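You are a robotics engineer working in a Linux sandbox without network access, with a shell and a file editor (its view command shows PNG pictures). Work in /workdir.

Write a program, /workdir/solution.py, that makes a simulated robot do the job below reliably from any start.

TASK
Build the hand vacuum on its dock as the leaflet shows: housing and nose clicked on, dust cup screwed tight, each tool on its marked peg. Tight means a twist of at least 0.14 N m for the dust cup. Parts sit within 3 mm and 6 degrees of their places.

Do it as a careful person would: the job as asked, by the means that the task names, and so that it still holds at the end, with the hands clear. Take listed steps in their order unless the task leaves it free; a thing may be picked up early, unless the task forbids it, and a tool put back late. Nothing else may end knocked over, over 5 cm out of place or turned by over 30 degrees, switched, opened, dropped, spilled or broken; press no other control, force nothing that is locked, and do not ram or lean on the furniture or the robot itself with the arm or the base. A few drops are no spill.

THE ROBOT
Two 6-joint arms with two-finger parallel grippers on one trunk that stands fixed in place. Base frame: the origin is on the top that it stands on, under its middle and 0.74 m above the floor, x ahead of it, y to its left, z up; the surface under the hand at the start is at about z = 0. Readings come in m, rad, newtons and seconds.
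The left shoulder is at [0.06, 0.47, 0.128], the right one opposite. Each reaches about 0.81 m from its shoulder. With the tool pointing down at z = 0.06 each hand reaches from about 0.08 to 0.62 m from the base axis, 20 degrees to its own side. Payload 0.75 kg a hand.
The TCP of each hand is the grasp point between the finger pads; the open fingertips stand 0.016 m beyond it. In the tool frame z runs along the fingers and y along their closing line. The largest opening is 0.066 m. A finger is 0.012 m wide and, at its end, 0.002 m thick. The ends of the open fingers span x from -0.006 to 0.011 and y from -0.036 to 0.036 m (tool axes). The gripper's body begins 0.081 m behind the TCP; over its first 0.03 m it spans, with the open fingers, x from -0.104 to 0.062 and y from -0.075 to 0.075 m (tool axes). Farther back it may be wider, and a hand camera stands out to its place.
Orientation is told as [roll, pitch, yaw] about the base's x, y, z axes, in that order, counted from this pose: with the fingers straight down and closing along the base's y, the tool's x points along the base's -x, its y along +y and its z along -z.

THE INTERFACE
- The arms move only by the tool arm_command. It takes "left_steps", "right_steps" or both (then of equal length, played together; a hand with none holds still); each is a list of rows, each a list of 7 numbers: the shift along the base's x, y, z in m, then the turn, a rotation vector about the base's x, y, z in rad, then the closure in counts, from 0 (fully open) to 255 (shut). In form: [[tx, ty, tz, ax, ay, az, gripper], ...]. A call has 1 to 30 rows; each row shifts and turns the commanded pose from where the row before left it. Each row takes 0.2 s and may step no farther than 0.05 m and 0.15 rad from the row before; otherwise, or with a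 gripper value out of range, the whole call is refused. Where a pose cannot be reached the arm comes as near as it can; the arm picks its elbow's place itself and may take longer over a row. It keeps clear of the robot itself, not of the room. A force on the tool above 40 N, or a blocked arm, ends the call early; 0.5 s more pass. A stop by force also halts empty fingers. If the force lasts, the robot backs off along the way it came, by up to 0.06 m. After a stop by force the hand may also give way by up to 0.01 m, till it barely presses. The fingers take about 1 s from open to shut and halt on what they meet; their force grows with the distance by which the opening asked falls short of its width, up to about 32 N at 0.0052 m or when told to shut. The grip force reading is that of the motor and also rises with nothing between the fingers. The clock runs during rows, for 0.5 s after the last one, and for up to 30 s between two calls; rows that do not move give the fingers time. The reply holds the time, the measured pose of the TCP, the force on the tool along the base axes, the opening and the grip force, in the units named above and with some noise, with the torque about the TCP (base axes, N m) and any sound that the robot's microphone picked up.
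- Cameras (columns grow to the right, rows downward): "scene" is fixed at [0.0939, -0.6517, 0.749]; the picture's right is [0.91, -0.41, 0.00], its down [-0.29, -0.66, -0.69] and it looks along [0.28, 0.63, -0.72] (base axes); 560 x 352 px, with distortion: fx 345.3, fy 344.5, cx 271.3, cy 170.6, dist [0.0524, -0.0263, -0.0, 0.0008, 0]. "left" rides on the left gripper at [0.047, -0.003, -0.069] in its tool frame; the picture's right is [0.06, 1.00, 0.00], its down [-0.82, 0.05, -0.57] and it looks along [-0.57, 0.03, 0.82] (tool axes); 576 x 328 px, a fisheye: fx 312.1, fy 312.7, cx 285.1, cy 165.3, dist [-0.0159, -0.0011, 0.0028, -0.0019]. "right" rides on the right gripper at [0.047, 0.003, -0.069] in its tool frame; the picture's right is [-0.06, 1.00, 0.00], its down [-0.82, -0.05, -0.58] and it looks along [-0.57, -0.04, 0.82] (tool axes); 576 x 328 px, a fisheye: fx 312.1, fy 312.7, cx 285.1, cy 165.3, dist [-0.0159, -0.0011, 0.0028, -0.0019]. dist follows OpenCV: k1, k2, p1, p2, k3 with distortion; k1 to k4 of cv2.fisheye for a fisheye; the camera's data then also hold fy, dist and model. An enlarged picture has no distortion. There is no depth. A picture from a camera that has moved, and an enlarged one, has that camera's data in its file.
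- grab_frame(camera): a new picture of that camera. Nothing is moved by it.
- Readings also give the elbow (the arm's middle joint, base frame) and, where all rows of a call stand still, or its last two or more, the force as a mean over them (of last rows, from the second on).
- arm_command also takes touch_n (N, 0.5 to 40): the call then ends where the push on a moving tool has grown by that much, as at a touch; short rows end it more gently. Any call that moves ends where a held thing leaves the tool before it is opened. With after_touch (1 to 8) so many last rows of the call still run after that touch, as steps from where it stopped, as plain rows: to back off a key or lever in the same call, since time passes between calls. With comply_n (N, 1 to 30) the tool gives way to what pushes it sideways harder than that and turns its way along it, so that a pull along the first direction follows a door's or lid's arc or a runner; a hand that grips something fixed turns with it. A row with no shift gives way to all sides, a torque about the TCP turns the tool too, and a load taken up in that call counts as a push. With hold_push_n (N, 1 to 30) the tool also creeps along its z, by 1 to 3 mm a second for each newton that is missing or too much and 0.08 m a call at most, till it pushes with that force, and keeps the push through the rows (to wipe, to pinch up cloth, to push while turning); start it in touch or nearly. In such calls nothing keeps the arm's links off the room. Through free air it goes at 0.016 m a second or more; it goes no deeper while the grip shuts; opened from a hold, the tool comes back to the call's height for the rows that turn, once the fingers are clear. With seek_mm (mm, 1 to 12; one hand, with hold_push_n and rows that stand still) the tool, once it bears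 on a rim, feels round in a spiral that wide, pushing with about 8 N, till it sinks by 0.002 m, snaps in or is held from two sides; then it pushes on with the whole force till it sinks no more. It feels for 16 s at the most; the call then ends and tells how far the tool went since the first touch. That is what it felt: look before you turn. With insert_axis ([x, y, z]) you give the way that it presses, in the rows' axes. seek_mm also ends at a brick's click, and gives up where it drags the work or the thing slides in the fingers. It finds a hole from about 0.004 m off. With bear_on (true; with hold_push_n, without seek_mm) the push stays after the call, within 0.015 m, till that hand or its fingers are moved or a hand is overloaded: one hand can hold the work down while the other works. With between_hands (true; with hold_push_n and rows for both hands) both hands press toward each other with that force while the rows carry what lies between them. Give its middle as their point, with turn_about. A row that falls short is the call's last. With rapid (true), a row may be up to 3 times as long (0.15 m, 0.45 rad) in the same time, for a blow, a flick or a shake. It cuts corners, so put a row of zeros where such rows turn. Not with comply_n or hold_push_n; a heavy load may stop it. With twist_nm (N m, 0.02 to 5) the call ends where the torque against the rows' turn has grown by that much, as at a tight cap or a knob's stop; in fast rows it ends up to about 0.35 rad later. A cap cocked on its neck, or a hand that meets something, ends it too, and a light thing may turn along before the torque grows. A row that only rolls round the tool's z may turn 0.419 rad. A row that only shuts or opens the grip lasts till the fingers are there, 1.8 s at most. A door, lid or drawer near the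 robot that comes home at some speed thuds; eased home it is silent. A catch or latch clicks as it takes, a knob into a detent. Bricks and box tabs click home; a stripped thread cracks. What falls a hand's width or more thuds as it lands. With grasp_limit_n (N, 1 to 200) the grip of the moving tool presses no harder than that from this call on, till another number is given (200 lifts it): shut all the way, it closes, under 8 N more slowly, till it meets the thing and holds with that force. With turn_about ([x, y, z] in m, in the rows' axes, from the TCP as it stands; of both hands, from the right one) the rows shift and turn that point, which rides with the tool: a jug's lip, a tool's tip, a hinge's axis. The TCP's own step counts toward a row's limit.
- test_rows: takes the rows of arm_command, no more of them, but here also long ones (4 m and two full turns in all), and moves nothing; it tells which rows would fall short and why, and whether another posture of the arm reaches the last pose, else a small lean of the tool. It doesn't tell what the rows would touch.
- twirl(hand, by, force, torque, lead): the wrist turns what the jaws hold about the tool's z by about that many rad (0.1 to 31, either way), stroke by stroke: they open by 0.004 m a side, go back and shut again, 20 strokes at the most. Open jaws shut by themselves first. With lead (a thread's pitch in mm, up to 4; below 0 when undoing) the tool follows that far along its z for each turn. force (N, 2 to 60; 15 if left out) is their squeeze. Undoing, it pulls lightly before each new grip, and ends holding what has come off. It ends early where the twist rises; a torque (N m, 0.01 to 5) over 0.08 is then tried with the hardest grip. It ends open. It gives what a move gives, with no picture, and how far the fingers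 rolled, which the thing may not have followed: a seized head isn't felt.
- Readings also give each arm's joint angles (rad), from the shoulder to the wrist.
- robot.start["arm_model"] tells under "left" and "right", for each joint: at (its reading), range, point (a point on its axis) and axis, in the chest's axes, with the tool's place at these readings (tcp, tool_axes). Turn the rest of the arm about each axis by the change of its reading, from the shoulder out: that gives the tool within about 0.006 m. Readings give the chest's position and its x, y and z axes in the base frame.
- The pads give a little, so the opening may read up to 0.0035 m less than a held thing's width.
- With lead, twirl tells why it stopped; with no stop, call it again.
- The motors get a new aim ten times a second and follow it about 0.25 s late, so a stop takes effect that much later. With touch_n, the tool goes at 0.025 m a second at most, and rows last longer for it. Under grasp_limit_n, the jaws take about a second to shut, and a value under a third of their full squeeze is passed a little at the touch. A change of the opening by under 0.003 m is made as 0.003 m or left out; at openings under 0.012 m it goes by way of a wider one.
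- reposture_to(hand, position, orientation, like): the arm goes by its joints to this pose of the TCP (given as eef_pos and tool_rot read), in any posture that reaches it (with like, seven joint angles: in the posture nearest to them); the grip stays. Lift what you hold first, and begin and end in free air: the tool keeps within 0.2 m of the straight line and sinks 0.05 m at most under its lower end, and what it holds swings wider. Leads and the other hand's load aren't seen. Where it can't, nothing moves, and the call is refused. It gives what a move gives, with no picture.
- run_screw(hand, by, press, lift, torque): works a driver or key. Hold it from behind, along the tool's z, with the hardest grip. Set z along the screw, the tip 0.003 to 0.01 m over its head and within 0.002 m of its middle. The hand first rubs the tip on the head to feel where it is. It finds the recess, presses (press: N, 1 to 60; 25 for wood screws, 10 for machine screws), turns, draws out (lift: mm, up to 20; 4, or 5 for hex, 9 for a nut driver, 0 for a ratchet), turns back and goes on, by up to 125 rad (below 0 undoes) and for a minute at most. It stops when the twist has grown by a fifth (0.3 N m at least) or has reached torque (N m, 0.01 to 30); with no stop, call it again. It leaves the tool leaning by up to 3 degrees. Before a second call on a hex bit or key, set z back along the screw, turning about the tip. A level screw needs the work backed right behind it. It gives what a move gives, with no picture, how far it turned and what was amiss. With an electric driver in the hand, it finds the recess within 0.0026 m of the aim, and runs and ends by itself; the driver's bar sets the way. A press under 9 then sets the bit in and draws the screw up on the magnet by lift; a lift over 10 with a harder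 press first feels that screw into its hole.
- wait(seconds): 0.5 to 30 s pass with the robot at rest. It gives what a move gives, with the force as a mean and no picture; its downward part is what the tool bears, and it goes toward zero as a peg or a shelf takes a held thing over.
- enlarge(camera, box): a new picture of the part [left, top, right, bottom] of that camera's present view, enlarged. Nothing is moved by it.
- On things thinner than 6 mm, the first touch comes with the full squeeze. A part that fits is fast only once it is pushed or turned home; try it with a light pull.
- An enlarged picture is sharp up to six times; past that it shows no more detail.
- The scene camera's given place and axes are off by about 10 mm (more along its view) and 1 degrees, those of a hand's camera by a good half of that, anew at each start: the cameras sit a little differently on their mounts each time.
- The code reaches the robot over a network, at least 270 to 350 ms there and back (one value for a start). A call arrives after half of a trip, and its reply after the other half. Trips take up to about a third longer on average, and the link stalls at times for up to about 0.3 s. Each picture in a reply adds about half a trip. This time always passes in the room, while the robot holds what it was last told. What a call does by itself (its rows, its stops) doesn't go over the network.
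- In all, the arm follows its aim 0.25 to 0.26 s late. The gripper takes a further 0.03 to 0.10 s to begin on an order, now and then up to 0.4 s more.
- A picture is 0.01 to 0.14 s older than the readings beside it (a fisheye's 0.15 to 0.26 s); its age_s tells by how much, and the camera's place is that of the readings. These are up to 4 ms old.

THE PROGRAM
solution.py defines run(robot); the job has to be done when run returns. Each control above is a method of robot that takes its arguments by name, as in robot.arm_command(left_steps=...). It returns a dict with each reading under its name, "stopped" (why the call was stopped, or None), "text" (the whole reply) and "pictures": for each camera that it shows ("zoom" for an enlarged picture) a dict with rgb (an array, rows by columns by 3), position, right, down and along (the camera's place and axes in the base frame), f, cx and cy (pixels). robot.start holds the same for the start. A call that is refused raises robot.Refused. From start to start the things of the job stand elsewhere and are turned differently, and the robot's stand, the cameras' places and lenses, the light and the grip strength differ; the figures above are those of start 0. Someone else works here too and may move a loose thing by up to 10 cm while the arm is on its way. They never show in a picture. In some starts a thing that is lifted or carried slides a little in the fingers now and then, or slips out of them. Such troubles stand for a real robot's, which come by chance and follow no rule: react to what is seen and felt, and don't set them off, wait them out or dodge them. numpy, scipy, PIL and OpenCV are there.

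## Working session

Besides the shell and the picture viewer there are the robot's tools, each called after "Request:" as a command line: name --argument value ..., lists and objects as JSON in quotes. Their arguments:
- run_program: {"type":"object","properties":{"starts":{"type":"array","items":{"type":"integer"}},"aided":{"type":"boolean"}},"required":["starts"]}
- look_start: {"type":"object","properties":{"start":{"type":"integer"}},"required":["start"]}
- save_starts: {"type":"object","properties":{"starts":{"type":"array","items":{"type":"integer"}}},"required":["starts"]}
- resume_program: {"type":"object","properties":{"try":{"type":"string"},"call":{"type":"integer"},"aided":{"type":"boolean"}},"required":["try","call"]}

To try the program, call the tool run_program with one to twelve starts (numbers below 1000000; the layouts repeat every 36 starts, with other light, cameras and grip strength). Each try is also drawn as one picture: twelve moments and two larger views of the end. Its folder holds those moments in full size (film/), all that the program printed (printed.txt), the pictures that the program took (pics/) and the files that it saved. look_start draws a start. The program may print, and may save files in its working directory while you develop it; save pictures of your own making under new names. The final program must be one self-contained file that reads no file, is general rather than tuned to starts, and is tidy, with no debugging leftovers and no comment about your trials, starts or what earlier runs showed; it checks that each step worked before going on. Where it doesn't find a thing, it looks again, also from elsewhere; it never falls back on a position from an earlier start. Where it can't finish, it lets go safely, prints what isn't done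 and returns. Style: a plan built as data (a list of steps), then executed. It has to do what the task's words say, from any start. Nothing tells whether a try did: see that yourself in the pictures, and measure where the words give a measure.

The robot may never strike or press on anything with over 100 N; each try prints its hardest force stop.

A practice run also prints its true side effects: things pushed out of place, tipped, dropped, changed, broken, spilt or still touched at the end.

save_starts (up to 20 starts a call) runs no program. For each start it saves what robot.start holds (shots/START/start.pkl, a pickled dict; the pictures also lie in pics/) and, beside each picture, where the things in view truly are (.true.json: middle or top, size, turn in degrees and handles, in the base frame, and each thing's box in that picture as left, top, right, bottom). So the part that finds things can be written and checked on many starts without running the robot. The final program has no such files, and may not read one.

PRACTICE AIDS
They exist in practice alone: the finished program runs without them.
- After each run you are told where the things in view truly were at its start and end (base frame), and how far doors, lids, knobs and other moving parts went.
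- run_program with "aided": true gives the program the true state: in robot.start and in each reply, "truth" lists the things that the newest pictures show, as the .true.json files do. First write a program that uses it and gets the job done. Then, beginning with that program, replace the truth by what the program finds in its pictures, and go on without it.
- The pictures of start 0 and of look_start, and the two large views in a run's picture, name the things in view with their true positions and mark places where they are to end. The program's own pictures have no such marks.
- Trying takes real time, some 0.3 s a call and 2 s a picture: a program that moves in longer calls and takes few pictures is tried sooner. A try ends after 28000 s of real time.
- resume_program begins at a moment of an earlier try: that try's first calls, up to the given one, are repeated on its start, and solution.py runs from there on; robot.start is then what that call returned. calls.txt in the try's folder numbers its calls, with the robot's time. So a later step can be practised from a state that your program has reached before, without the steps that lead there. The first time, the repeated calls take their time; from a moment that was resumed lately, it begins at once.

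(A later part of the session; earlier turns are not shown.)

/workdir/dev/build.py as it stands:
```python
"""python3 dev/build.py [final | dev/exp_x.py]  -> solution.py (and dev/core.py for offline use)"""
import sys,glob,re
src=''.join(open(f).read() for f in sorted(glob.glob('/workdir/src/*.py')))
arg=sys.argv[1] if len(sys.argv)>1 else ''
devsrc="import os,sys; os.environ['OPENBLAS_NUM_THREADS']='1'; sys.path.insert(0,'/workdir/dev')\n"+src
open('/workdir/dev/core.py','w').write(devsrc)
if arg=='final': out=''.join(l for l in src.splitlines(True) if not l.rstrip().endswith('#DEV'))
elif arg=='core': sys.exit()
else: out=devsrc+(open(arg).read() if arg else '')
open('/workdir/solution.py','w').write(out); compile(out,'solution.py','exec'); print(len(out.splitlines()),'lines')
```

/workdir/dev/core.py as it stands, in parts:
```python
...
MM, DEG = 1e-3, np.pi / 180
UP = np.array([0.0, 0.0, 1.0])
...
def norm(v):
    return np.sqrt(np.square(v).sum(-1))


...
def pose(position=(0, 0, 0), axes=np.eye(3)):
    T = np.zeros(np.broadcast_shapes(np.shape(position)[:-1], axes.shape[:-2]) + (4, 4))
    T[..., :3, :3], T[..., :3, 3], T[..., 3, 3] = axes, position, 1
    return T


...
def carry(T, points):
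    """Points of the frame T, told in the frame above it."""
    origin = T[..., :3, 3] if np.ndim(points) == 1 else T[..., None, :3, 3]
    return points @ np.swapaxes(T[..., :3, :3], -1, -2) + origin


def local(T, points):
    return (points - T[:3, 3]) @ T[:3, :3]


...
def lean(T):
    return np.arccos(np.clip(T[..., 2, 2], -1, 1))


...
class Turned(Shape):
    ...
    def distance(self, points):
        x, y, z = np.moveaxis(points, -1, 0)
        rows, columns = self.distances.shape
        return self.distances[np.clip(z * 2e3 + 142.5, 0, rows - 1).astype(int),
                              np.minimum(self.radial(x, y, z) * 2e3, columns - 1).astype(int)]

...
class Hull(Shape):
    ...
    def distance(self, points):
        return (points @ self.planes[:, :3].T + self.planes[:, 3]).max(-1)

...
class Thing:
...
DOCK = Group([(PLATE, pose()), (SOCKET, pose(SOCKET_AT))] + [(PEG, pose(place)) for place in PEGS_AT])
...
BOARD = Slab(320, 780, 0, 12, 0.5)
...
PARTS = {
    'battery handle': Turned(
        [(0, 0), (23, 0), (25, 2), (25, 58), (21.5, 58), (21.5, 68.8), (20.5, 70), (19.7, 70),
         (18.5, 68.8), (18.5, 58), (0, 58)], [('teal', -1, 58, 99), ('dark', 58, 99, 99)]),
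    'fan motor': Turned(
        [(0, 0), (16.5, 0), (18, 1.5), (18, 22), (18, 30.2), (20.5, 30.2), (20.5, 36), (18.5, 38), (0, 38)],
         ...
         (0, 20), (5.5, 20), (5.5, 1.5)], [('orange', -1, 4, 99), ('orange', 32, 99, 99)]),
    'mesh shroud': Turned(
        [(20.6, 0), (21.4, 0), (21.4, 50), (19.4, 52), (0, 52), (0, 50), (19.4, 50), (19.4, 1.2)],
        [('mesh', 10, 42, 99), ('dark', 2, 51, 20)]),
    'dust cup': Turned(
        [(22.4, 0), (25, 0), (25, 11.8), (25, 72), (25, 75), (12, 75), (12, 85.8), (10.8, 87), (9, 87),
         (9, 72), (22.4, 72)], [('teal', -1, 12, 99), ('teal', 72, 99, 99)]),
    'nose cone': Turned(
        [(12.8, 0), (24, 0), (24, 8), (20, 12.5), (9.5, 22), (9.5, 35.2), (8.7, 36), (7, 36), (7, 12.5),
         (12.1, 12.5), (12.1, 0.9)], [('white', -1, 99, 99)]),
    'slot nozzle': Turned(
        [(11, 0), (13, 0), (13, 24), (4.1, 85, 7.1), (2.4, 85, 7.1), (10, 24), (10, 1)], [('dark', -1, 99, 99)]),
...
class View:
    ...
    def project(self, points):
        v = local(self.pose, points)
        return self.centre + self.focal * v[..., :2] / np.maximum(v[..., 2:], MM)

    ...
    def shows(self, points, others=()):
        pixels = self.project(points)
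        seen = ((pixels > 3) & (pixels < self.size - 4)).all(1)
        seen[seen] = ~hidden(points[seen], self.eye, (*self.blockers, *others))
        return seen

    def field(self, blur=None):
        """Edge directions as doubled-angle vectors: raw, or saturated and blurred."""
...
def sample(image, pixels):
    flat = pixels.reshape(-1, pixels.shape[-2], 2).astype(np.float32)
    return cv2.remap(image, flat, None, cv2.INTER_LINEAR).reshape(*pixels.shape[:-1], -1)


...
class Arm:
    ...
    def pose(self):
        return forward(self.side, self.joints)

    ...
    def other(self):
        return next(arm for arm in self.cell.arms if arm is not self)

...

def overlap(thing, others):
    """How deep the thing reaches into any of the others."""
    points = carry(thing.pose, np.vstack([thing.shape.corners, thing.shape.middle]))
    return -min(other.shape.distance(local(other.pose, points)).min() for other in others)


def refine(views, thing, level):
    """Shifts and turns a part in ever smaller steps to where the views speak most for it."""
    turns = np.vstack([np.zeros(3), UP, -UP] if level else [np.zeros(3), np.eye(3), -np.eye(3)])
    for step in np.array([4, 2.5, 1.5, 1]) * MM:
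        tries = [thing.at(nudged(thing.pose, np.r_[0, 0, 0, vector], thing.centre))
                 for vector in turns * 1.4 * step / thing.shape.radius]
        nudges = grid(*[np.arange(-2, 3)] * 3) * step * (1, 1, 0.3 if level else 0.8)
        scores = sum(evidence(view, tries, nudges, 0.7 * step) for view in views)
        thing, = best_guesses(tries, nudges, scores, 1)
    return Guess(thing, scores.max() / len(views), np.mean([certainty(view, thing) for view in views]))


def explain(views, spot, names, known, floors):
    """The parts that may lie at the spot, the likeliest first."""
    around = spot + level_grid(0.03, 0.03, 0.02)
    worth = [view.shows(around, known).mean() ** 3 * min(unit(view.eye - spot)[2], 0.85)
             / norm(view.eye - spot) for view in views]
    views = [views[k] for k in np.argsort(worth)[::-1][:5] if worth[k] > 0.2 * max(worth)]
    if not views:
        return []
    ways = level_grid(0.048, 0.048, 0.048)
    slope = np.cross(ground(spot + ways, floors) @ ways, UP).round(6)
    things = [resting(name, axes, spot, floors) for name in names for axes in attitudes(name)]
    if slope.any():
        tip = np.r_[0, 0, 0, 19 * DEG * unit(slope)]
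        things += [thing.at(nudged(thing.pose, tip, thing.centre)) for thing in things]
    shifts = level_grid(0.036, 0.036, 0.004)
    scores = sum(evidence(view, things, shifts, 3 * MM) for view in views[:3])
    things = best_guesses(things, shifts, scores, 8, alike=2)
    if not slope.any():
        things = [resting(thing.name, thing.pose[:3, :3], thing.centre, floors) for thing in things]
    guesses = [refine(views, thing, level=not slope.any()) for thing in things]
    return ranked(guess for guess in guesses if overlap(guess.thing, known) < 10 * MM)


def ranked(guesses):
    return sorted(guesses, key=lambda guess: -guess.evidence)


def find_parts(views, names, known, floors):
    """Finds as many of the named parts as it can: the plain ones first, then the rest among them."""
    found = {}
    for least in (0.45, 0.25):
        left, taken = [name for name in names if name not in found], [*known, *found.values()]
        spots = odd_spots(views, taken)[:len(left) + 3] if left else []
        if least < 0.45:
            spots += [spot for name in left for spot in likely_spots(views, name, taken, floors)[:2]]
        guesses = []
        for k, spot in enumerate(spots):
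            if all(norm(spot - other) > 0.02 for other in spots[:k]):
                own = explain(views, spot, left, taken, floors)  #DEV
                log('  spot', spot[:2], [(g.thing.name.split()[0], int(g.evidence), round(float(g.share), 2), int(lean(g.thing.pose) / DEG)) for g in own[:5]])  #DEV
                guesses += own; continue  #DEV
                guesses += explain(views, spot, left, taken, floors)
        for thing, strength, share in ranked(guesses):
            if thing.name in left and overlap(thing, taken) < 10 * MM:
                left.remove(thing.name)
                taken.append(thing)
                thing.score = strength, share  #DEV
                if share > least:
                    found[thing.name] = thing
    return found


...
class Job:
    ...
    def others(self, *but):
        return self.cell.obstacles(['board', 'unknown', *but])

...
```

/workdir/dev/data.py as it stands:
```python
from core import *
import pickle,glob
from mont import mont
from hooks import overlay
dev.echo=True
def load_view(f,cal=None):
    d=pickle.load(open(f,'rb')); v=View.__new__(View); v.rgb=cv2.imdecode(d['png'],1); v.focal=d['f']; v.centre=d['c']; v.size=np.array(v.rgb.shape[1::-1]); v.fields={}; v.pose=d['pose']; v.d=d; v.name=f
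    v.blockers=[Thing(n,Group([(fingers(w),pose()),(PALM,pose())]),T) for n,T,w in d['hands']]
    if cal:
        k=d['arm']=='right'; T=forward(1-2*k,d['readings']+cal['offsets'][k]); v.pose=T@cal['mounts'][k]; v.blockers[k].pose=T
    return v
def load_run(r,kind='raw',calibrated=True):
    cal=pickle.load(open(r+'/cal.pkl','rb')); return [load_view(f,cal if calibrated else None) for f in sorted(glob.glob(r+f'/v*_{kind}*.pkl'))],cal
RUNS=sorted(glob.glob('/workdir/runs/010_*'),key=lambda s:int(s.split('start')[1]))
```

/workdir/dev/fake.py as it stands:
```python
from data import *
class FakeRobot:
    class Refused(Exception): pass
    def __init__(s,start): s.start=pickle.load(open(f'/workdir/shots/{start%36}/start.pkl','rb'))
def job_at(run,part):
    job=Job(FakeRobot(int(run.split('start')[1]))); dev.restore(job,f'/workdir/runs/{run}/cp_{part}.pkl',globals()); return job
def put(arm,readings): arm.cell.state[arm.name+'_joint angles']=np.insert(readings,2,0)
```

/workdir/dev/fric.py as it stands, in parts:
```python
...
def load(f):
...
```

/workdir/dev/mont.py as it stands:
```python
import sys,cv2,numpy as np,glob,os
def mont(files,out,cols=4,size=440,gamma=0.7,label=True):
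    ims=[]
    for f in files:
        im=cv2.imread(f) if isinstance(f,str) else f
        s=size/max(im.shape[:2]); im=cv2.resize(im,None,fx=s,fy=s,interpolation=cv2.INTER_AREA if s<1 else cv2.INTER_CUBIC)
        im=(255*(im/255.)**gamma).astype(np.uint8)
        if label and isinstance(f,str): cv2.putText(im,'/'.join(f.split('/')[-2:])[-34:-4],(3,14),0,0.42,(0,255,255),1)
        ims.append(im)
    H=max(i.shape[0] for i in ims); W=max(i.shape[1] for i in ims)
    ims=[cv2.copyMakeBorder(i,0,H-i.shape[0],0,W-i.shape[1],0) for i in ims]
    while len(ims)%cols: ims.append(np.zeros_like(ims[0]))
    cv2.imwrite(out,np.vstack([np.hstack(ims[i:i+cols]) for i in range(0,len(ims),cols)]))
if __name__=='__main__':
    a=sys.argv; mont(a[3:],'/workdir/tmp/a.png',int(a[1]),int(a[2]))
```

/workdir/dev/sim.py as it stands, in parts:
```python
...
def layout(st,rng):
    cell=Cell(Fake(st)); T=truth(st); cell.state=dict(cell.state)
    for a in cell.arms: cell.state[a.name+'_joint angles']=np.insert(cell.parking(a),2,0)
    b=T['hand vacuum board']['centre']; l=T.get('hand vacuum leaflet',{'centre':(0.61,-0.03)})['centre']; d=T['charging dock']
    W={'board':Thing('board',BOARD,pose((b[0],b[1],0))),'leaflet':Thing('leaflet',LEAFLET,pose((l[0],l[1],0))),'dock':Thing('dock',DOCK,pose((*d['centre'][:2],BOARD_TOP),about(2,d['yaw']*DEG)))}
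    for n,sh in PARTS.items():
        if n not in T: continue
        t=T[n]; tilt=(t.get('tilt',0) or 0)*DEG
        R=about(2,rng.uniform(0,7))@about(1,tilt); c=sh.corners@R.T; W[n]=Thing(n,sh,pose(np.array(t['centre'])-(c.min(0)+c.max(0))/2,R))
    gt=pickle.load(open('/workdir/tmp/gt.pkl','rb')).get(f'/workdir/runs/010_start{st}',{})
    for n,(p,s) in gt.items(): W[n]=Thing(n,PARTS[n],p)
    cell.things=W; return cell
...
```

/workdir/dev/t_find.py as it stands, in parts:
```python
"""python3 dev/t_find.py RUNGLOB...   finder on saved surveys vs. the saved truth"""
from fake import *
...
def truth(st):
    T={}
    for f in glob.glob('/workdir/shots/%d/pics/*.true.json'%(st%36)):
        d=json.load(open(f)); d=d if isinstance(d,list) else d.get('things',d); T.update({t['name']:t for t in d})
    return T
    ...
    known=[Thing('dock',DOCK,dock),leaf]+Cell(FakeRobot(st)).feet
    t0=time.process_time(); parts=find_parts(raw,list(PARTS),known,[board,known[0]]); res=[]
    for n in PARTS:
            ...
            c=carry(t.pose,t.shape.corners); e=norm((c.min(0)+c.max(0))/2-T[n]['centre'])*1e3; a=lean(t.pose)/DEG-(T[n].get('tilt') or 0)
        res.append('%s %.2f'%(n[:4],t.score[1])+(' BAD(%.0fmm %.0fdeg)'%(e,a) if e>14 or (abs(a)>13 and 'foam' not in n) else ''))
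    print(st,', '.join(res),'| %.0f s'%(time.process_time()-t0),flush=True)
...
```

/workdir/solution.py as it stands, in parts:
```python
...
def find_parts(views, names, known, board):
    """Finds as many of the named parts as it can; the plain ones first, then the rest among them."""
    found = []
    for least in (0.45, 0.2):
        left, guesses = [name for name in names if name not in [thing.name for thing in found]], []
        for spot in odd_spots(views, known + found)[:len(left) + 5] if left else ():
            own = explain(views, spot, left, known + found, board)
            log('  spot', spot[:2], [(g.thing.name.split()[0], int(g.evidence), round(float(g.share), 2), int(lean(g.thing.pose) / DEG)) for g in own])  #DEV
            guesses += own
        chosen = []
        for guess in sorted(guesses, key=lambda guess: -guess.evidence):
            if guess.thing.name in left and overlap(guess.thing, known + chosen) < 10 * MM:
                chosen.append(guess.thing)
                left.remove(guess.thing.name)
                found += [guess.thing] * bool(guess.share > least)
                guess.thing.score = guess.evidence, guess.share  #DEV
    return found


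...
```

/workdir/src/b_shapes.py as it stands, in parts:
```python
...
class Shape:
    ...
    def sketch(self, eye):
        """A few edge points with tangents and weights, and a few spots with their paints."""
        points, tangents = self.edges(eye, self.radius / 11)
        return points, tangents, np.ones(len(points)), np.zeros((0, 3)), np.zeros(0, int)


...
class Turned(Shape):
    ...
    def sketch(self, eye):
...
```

```bash
cd /workdir/dev; (python3 t_find.py 010_start7 > ../tmp/f1.txt 2>&1 &) ; sleep 3; python3 t_find.py 011_start4 2>&1 | cut -c1-200;  sleep 12; cut -c1-200 ../tmp/f1.txt; python3 - <<'E'
import sys; sys.argv=['x']; exec(open('t_find.py').read())
for st in (4,7): print(st,{k[:5]:(v['centre'][:2],v.get('tilt')) for k,v in truth(st).items()})
E
```

```text
board [0.332 0.018 0.   ] -0.27180968487875995 126.109665
leaflet [0.61  0.026 0.   ] 0.43044187821388263 136.71675
  spot [0.445 0.335] [('motor', 49, 0.6, 90), ('motor', 49, 0.59, 90), ('motor', 36, 0.44, 90), ('motor', 35, 0.44, 90), ('motor', 23, 0.3, 90)]
  spot [ 0.39  -0.235] [('dusting', 32, 0.71, 0), ('wide', 4, 0.1, 180), ('wide', 3, 0.08, 180), ('dusting', 3, 0.06, 180), ('dusting', 0, 0.01, 87)]
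  spot [0.215 0.095] [('battery', 50, 0.63, 1), ('battery', 49, 0.61, 1), ('battery', 42, 0.61, 178), ('battery', 42, 0.61, 178), ('battery', 17, 0.2, 85)]
  spot [0.32 0.14] [('foam', 33, 0.89, 180), ('foam', 32, 0.89, 0), ('foam', 19, 0.55, 90), ('foam', 19, 0.56, 90), ('foam', 19, 0.55, 90)]
  spot [0.42 0.39] [('motor', 33, 0.41, 83), ('motor', 27, 0.35, 91), ('motor', 24, 0.33, 108), ('pleated', 17, 0.65, 0), ('pleated', 17, 0.63, 4)]
  spot [0.265 0.375] [('fan', 25, 0.71, 8), ('fan', 24, 0.68, 5), ('mesh', 23, 0.49, 172), ('mesh', 22, 0.49, 176), ('mesh', 18, 0.5, 5)]
  spot [ 0.14 -0.25] [('dust', 39, 0.65, 89), ('dust', 35, 0.56, 84), ('dust', 28, 0.41, 84), ('dust', 23, 0.36, 90), ('dust', 10, 0.17, 106)]
  spot [ 0.205 -0.27 ] [('dust', 28, 0.46, 87), ('dust', 26, 0.4, 84), ('dust', 19, 0.31, 90), ('dust', 18, 0.27, 90), ('dust', 6, 0.1, 101)]
  spot [ 0.465 -0.335] [('wide', 34, 0.76, 7), ('wide', 30, 0.69, 6), ('slot', 19, 0.46, 11), ('slot', 18, 0.43, 12), ('wide', 13, 0.29, 158)]
  spot [ 0.295 -0.34 ] [('nose', 28, 0.55, 1), ('nose', 28, 0.54, 4), ('nose', 16, 0.32, 144), ('nose', 16, 0.31, 138), ('nose', 15, 0.3, 133)]
  spot [ 0.415 -0.135] [('slot', 34, 0.79, 0), ('slot', 34, 0.79, 0), ('slot', 21, 0.48, 178), ('slot', 21, 0.46, 178), ('wide', 17, 0.38, 1)]
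  spot [ 0.275 -0.2  ] [('mesh', 15, 0.42, 0), ('fan', 3, 0.1, 180), ('mesh', 3, 0.07, 90), ('mesh', 2, 0.07, 90), ('mesh', 2, 0.06, 90)]
  spot [0.17 0.41] []
  spot [ 0.175 -0.37 ] []
  spot [ 0.275 -0.2  ] [('mesh', 15, 0.42, 0), ('mesh', 3, 0.07, 90), ('mesh', 2, 0.07, 90), ('mesh', 2, 0.06, 90), ('mesh', 2, 0.05, 90)]
  spot [0.17 0.41] [('mesh', -1, -0.03, 3), ('mesh', -1, -0.04, 19), ('mesh', -3, -0.09, 90)]
  spot [ 0.175 -0.37 ] [('mesh', -1, -0.03, 2), ('mesh', -2, -0.05, 7), ('mesh', -4, -0.07, 57), ('mesh', -5, -0.12, 87), ('mesh', -5, -0.13, 90)]
  spot [0.43  0.375] [('mesh', 14, 0.3, 167), ('mesh', 12, 0.27, 171), ('mesh', 9, 0.21, 118), ('mesh', 5, 0.12, 109), ('mesh', 3, 0.08, 92)]
  spot [ 0.41 -0.04] [('mesh', 19, 0.43, 90), ('mesh', 19, 0.43, 90), ('mesh', 18, 0.45, 90), ('mesh', 17, 0.41, 90), ('mesh', 14, 0.31, 90)]
  spot [ 0.26  -0.185] [('mesh', 15, 0.4, 0), ('mesh', 4, 0.11, 90), ('mesh', 4, 0.11, 90), ('mesh', 2, 0.05, 180), ('mesh', 2, 0.04, 90)]
4 batt 0.63, fan  0.71, moto 0.60, foam 0.89, plea 0.65, mesh 0.43 BAD(211mm 90deg), dust 0.65, nose 0.55, slot 0.79, dust 0.71, wide 0.76 | 38 s
board [ 0.332 -0.03   0.   ] 0.0 153.5023
leaflet [ 0.606 -0.028  0.   ] 0.0 133.68474
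  spot [0.18 0.06] [('battery', 52, 0.64, 0), ('battery', 51, 0.62, 1), ('battery', 43, 0.63, 180), ('battery', 42, 0.61, 178), ('battery', 19, 0.24, 92)]
  spot [0.34 0.26] [('motor', 43, 0.53, 90), ('motor', 42, 0.52, 90), ('motor', 30, 0.39, 90), ('motor', 30, 0.39, 90), ('motor', 16, 0.19, 0)]
  spot [0.175 0.085] [('battery', 52, 0.63, 0), ('battery', 51, 0.63, 1), ('battery', 43, 0.63, 180), ('battery', 42, 0.61, 178), ('battery', 20, 0.27, 102)]
  spot [0.13  0.185] [('fan', 21, 0.52, 82), ('fan', 20, 0.57, 86), ('mesh', 12, 0.3, 80), ('mesh', 12, 0.29, 97), ('mesh', 12, 0.29, 97)]
  spot [ 0.395 -0.43 ] [('dusting', 32, 0.69, 89), ('dusting', 32, 0.7, 87), ('dusting', 22, 0.49, 102), ('wide', 15, 0.36, 20), ('wide', 14, 0.33, 21)]
  spot [0.41  0.125] [('foam', 35, 0.95, 180), ('foam', 34, 0.96, 0), ('foam', 18, 0.51, 90), ('foam', 18, 0.52, 90), ('foam', 18, 0.51, 90)]
  spot [0.33  0.205] [('motor', 43, 0.53, 90), ('motor', 41, 0.52, 90), ('mesh', 17, 0.4, 90), ('mesh', 16, 0.36, 90), ('mesh', 15, 0.36, 90)]
  spot [ 0.2   -0.355] [('dust', 46, 0.66, 86), ('dust', 45, 0.7, 90), ('dust', 28, 0.45, 93), ('dust', 25, 0.4, 82), ('dust', 21, 0.34, 105)]
  spot [ 0.27  -0.375] [('dust', 46, 0.7, 87), ('dust', 46, 0.7, 87), ('dust', 28, 0.45, 96), ('dust', 28, 0.45, 96), ('mesh', 13, 0.31, 83)]
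  spot [0.16 0.18] [('fan', 17, 0.48, 91), ('fan', 17, 0.48, 90), ('mesh', 10, 0.23, 76), ('mesh', 9, 0.23, 95), ('mesh', 9, 0.22, 76)]
  spot [ 0.27  -0.345] [('dust', 35, 0.55, 90), ('dust', 35, 0.55, 90), ('dust', 21, 0.35, 90), ('dust', 21, 0.35, 90), ('mesh', 12, 0.29, 90)]
  spot [0.42 0.35] [('pleated', 20, 0.78, 4), ('pleated', 20, 0.78, 5), ('pleated', 15, 0.46, 175), ('pleated', 15, 0.46, 171), ('fan', 7, 0.21, 172)]
  spot [ 0.4   -0.465] [('dusting', 32, 0.69, 89), ('dusting', 32, 0.69, 88), ('wide', 15, 0.36, 16), ('wide', 14, 0.34, 21), ('wide', 13, 0.28, 94)]
  spot [ 0.5 -0.3] [('wide', 38, 0.82, 100), ('wide', 38, 0.82, 100), ('wide', 21, 0.44, 93), ('wide', 20, 0.44, 95), ('slot', 20, 0.48, 67)]
  spot [ 0.315 -0.33 ] [('nose', 29, 0.55, 0), ('nose', 12, 0.26, 116), ('nose', 12, 0.25, 116), ('mesh', 12, 0.29, 90), ('nose', 11, 0.22, 116)]
  spot [ 0.335 -0.21 ] [('mesh', 6, 0.15, 96), ('mesh', 6, 0.17, 158), ('mesh', 6, 0.14, 101), ('mesh', 5, 0.12, 71), ('mesh', 5, 0.12, 70)]
  spot [ 0.215 -0.2  ] [('mesh', 16, 0.44, 7), ('mesh', 15, 0.46, 3), ('mesh', 6, 0.16, 86), ('mesh', 4, 0.11, 82), ('mesh', 4, 0.11, 82)]
  spot [ 0.185 -0.205] [('mesh', 20, 0.56, 5), ('mesh', 19, 0.57, 2), ('mesh', 5, 0.14, 86), ('mesh', 4, 0.11, 87), ('mesh', 4, 0.1, 86)]
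  spot [0.46 0.65] [('mesh', 7, 0.16, 90), ('mesh', 7, 0.16, 90), ('mesh', 7, 0.15, 180), ('mesh', 7, 0.15, 90), ('mesh', 5, 0.13, 90)]
  spot [ 0.31 -0.11] [('mesh', 17, 0.42, 64), ('mesh', 16, 0.41, 67), ('mesh', 16, 0.38, 71), ('mesh', 15, 0.35, 108), ('mesh', 14, 0.32, 86)]
  spot [ 0.195 -0.185] [('mesh', 19, 0.56, 2), ('mesh', 19, 0.56, 2), ('mesh', 5, 0.14, 86), ('mesh', 4, 0.11, 88), ('mesh', 4, 0.11, 87)]
7 batt 0.64, fan  0.52, moto 0.53, foam 0.95, plea 0.78, mesh 0.56, dust 0.66, nose 0.55, slot 0.48 BAD(233mm 68deg), dust 0.69, wide 0.82 | 38 s
4 {'charg': ([0.344, -0.036], 0), 'batte': ([0.211, 0.111], 0), 'fan m': ([0.258, 0.373], 0), 'foam ': ([0.321, 0.137], 0), 'pleat': ([0.42, 0.397], 0), 'mesh ': ([0.262, -0.185], 0), 'slot ': ([0.423, -0.139], 0), 'dusti': ([0.389, -0.233], 0), 'wide ': ([0.475, -0.334], 0), 'motor': ([0.447, 0.33], 90), 'dust ': ([0.177, -0.249], 90), 'nose ': ([0.299, -0.333], 0), 'hand ': ([0.61, 0.027], 0)}
7 {'charg': ([0.327, -0.042], 0), 'batte': ([0.178, 0.077], 0), 'fan m': ([0.14, 0.179], 85), 'foam ': ([0.414, 0.123], 0), 'pleat': ([0.428, 0.343], 0), 'mesh ': ([0.198, -0.185], 0), 'slot ': ([0.337, -0.199], 0), 'dusti': ([0.402, -0.456], 90), 'wide ': ([0.529, -0.304], 100), 'motor': ([0.332, 0.227], 90), 'dust ': ([0.232, -0.36], 90), 'nose ': ([0.321, -0.323], 0), 'hand ': ([0.605, -0.03], 0)}
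```

```bash
cd /workdir && python3 - <<'E'
p='src/g_finding.py'; s=open(p).read()
a=s.index("def overlap("); b=s.index("def refine(")
s=s[:a]+'''def clashes(thing, others):
    """Whether the thing reaches deep into any of the others."""
    points = carry(thing.pose, np.vstack([thing.shape.corners, thing.shape.middle]))
    return any(other.shape.distance(local(other.pose, points)).min() < -8 * MM
               or norm(other.centre - thing.centre) < 28 * MM for other in others)


'''+s[b:]
s=s.replace("if overlap(guess.thing, known) < 10 * MM)","if not clashes(guess.thing, known))").replace("overlap(thing, taken) < 10 * MM","not clashes(thing, taken)").replace("[:len(left) + 3]","[:len(left) + 5]")
s=s.replace("""        for thing, strength, share in ranked(guesses):
            if thing.name in left and not clashes(thing, taken):
                left.remove(thing.name)
                taken.append(thing)
                thing.score = strength, share  #DEV
                if share > least:
                    found[thing.name] = thing
    return found""","""        for guess in ranked(guesses):
            if guess.thing.name in left and not clashes(guess.thing, taken):
                left.remove(guess.thing.name)
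                taken.append(guess.thing)
                found += [guess] * bool(guess.share > least)
    return found""").replace("    found = {}\n    for least in (0.45, 0.25):\n        left, taken = [name for name in names if name not in found], [*known, *found.values()]",
"    found = []\n    for least in (0.45, 0.25):\n        taken = [*known, *(guess.thing for guess in found)]\n        left = [name for name in names if all(name != thing.name for thing in taken)]")
open(p,'w').write(s)
p='dev/t_find.py'; s=open(p).read()
s=s.replace("[board,known[0]]); res=[]","[board]); res=[]; sh={g.thing.name:g.share for g in parts}; parts={g.thing.name:g.thing for g in parts}").replace("t.score[1]","sh[n]")
open(p,'w').write(s)
E
python3 dev/build.py core; cat > dev/t_close.py <<'E'
from data import *
import core,sys,collections
core.log=lambda *a:None
gt=pickle.load(open('/workdir/tmp/gt.pkl','rb')); R=collections.defaultdict(list)
for r in RUNS[int(sys.argv[1])::2]:
    raw,cal=load_run(r); board=Thing('board',BOARD,pose((*cal['truth']['hand vacuum board']['centre'][:2],0))); dock=Thing('dock',DOCK,cal['dock'])
    for n in ('mesh shroud','fan motor','nose cone','slot nozzle','dust cup'):
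        f=glob.glob(r+'/v*_close_'+n.split()[0]+'[_.]*pkl')+glob.glob(r+'/v*_close_'+n.replace(' ','_')+'.pkl')
        if not f: continue
        v=load_view(f[0],cal); g=Thing(n,PARTS[n],gt[r][n][0]); known=[dock]+[Thing(k,PARTS[k],gt[r][k][0]) for k in PARTS if k!=n]
        a=explain([v],g.centre*(1,1,0)+0.028*UP,[n],known,[board]); b=explain([v],g.centre*(1,1,0)+0.028*UP,[k for k in ('mesh shroud','fan motor','slot nozzle') if k!=n],known,[board])
        R[n].append('%s:%d/%.2f%s|%s %d/%.2f'%(r.split('start')[1],a[0].evidence,a[0].share,'L'*bool(lean(a[0].thing.pose)>0.5),b[0].thing.name[0],b[0].evidence,b[0].share) if a and b else '-')
for n in R: print(n,*R[n],sep='  ')
E
cd dev; (python3 t_close.py 0 > ../tmp/f1.txt 2>&1 &) ; python3 t_close.py 1; sleep 5; cat ../tmp/f1.txt
```

```text
mesh shroud  6:25/0.66|f 9/0.28  10:29/0.76|f 4/0.09  17:26/0.69|f 7/0.22  25:39/0.83L|f 6/0.19  28:33/0.71L|f 10/0.30  35:19/0.46L|f 8/0.24
fan motor  6:27/0.73|m 11/0.24  10:25/0.68|s 19/0.49  17:25/0.67|m 12/0.23  25:25/0.69|m 3/0.08  28:24/0.67|m 17/0.49  35:29/0.72L|m 13/0.29
nose cone  6:23/0.45|f 11/0.34  10:37/0.73|m 20/0.71  17:29/0.52|m 18/0.65  25:21/0.40|m 17/0.62  28:32/0.59|m 22/0.78  35:40/0.78|m 19/0.64
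slot nozzle  6:37/0.88|m 15/0.32  10:37/0.92|f 5/0.14  17:37/0.86|f 13/0.32  25:32/0.85|f 9/0.22  28:37/0.92|f 9/0.22  35:39/0.91|m 19/0.41
dust cup  6:58/0.89L|f 9/0.28  10:52/0.90L|m 11/0.27  17:57/0.81L|m 5/0.13  25:49/0.83L|f 7/0.29  28:58/0.83L|s 16/0.32  35:56/0.84L|m 5/0.14
mesh shroud  3:34/0.73L|f 3/0.07  7:29/0.76|f 10/0.27  14:28/0.75|f 7/0.19  21:23/0.62|f 4/0.11  26:28/0.75|f 8/0.19  29:30/0.79|f 9/0.29
fan motor  3:21/0.57|m 16/0.47  7:30/0.76L|m 14/0.31  14:26/0.89|m 17/0.37  21:27/0.70L|m 13/0.28  26:34/0.85|m 13/0.27  29:25/0.69|m 18/0.50
nose cone  3:26/0.52|f 10/0.31  7:27/0.53|f 8/0.27  14:33/0.65|m 17/0.57  21:36/0.71|m 13/0.45  26:28/0.55|f 12/0.36  29:35/0.69|f 15/0.53
slot nozzle  3:36/0.91|f 4/0.11  7:32/0.85|m 21/0.51  14:39/0.91|m 4/0.10  21:30/0.81|f 9/0.24  26:36/0.92|f 9/0.23  29:32/0.84|f 10/0.24
dust cup  3:52/0.79L|m 6/0.17  7:53/0.91L|s 11/0.23  14:58/0.82L|m 8/0.20  21:65/0.88L|m 9/0.27  26:57/0.90L|f 11/0.33  29:62/0.85L|f 2/0.08
```

```bash
cd /workdir && cat > tmp/r.py <<'E'
import sys; sys.path.insert(0,'/workdir/dev')
from data import *
import collections
gt=pickle.load(open('/workdir/tmp/gt.pkl','rb')); S=collections.defaultdict(list)
for r in RUNS:
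    raw,cal=load_run(r); close=[load_view(f,cal) for f in glob.glob(r+'/v*_close_*pkl') if any(w in f for w in('mesh','nose','fan'))]
    for kind,vs in (('raw',raw),('close',close)):
      for v in vs:
        F=v.field(0)[::2,::2]; a=cv2.GaussianBlur(norm(F),(0,0),1.5); b=cv2.GaussianBlur(norm(F),(0,0),2.0)-norm(cv2.GaussianBlur(F,(0,0),2.0))
        for n in ('mesh shroud','nose cone','fan motor','dust cup'):
            t=Thing(n,PARTS[n],gt[r][n][0]); _,_,_,spots,p=t.shape.sketch(local(t.pose,v.eye)); P=carry(t.pose,spots[p==1] if 'mesh' in n else spots); P=P[v.shows(P)]
            if len(P)>8: S[kind,n].append((sample(a,v.project(P)/2).mean(),sample(b,v.project(P)/2).mean()))
        S[kind,'all'].append((a.mean(),b.mean()))
for k in sorted(S): print(k,np.percentile(S[k],[5,25,50,75,95],axis=0).T.round(2).tolist())
E
python3 tmp/r.py
```

```text
('close', 'all') [[0.19, 0.2, 0.21, 0.23, 0.24], [0.06, 0.07, 0.08, 0.09, 0.1]]
('close', 'dust cup') [[0.52, 0.53, 0.61, 0.71, 0.74], [0.12, 0.13, 0.2, 0.27, 0.28]]
('close', 'fan motor') [[0.44, 0.46, 0.51, 0.6, 0.66], [0.16, 0.17, 0.18, 0.22, 0.23]]
('close', 'mesh shroud') [[0.71, 0.78, 0.82, 0.88, 0.96], [0.42, 0.48, 0.51, 0.58, 0.75]]
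('close', 'nose cone') [[0.36, 0.37, 0.39, 0.44, 0.47], [0.07, 0.08, 0.09, 0.09, 0.11]]
('raw', 'all') [[0.23, 0.26, 0.27, 0.29, 0.3], [0.07, 0.08, 0.09, 0.1, 0.11]]
('raw', 'dust cup') [[0.48, 0.53, 0.6, 0.68, 0.83], [0.18, 0.21, 0.24, 0.3, 0.47]]
('raw', 'fan motor') [[0.63, 0.72, 0.79, 0.84, 0.89], [0.26, 0.3, 0.33, 0.37, 0.41]]
('raw', 'mesh shroud') [[0.39, 0.46, 0.51, 0.73, 0.88], [0.14, 0.21, 0.24, 0.29, 0.49]]
('raw', 'nose cone') [[0.52, 0.6, 0.65, 0.7, 0.77], [0.12, 0.19, 0.27, 0.35, 0.41]]
```

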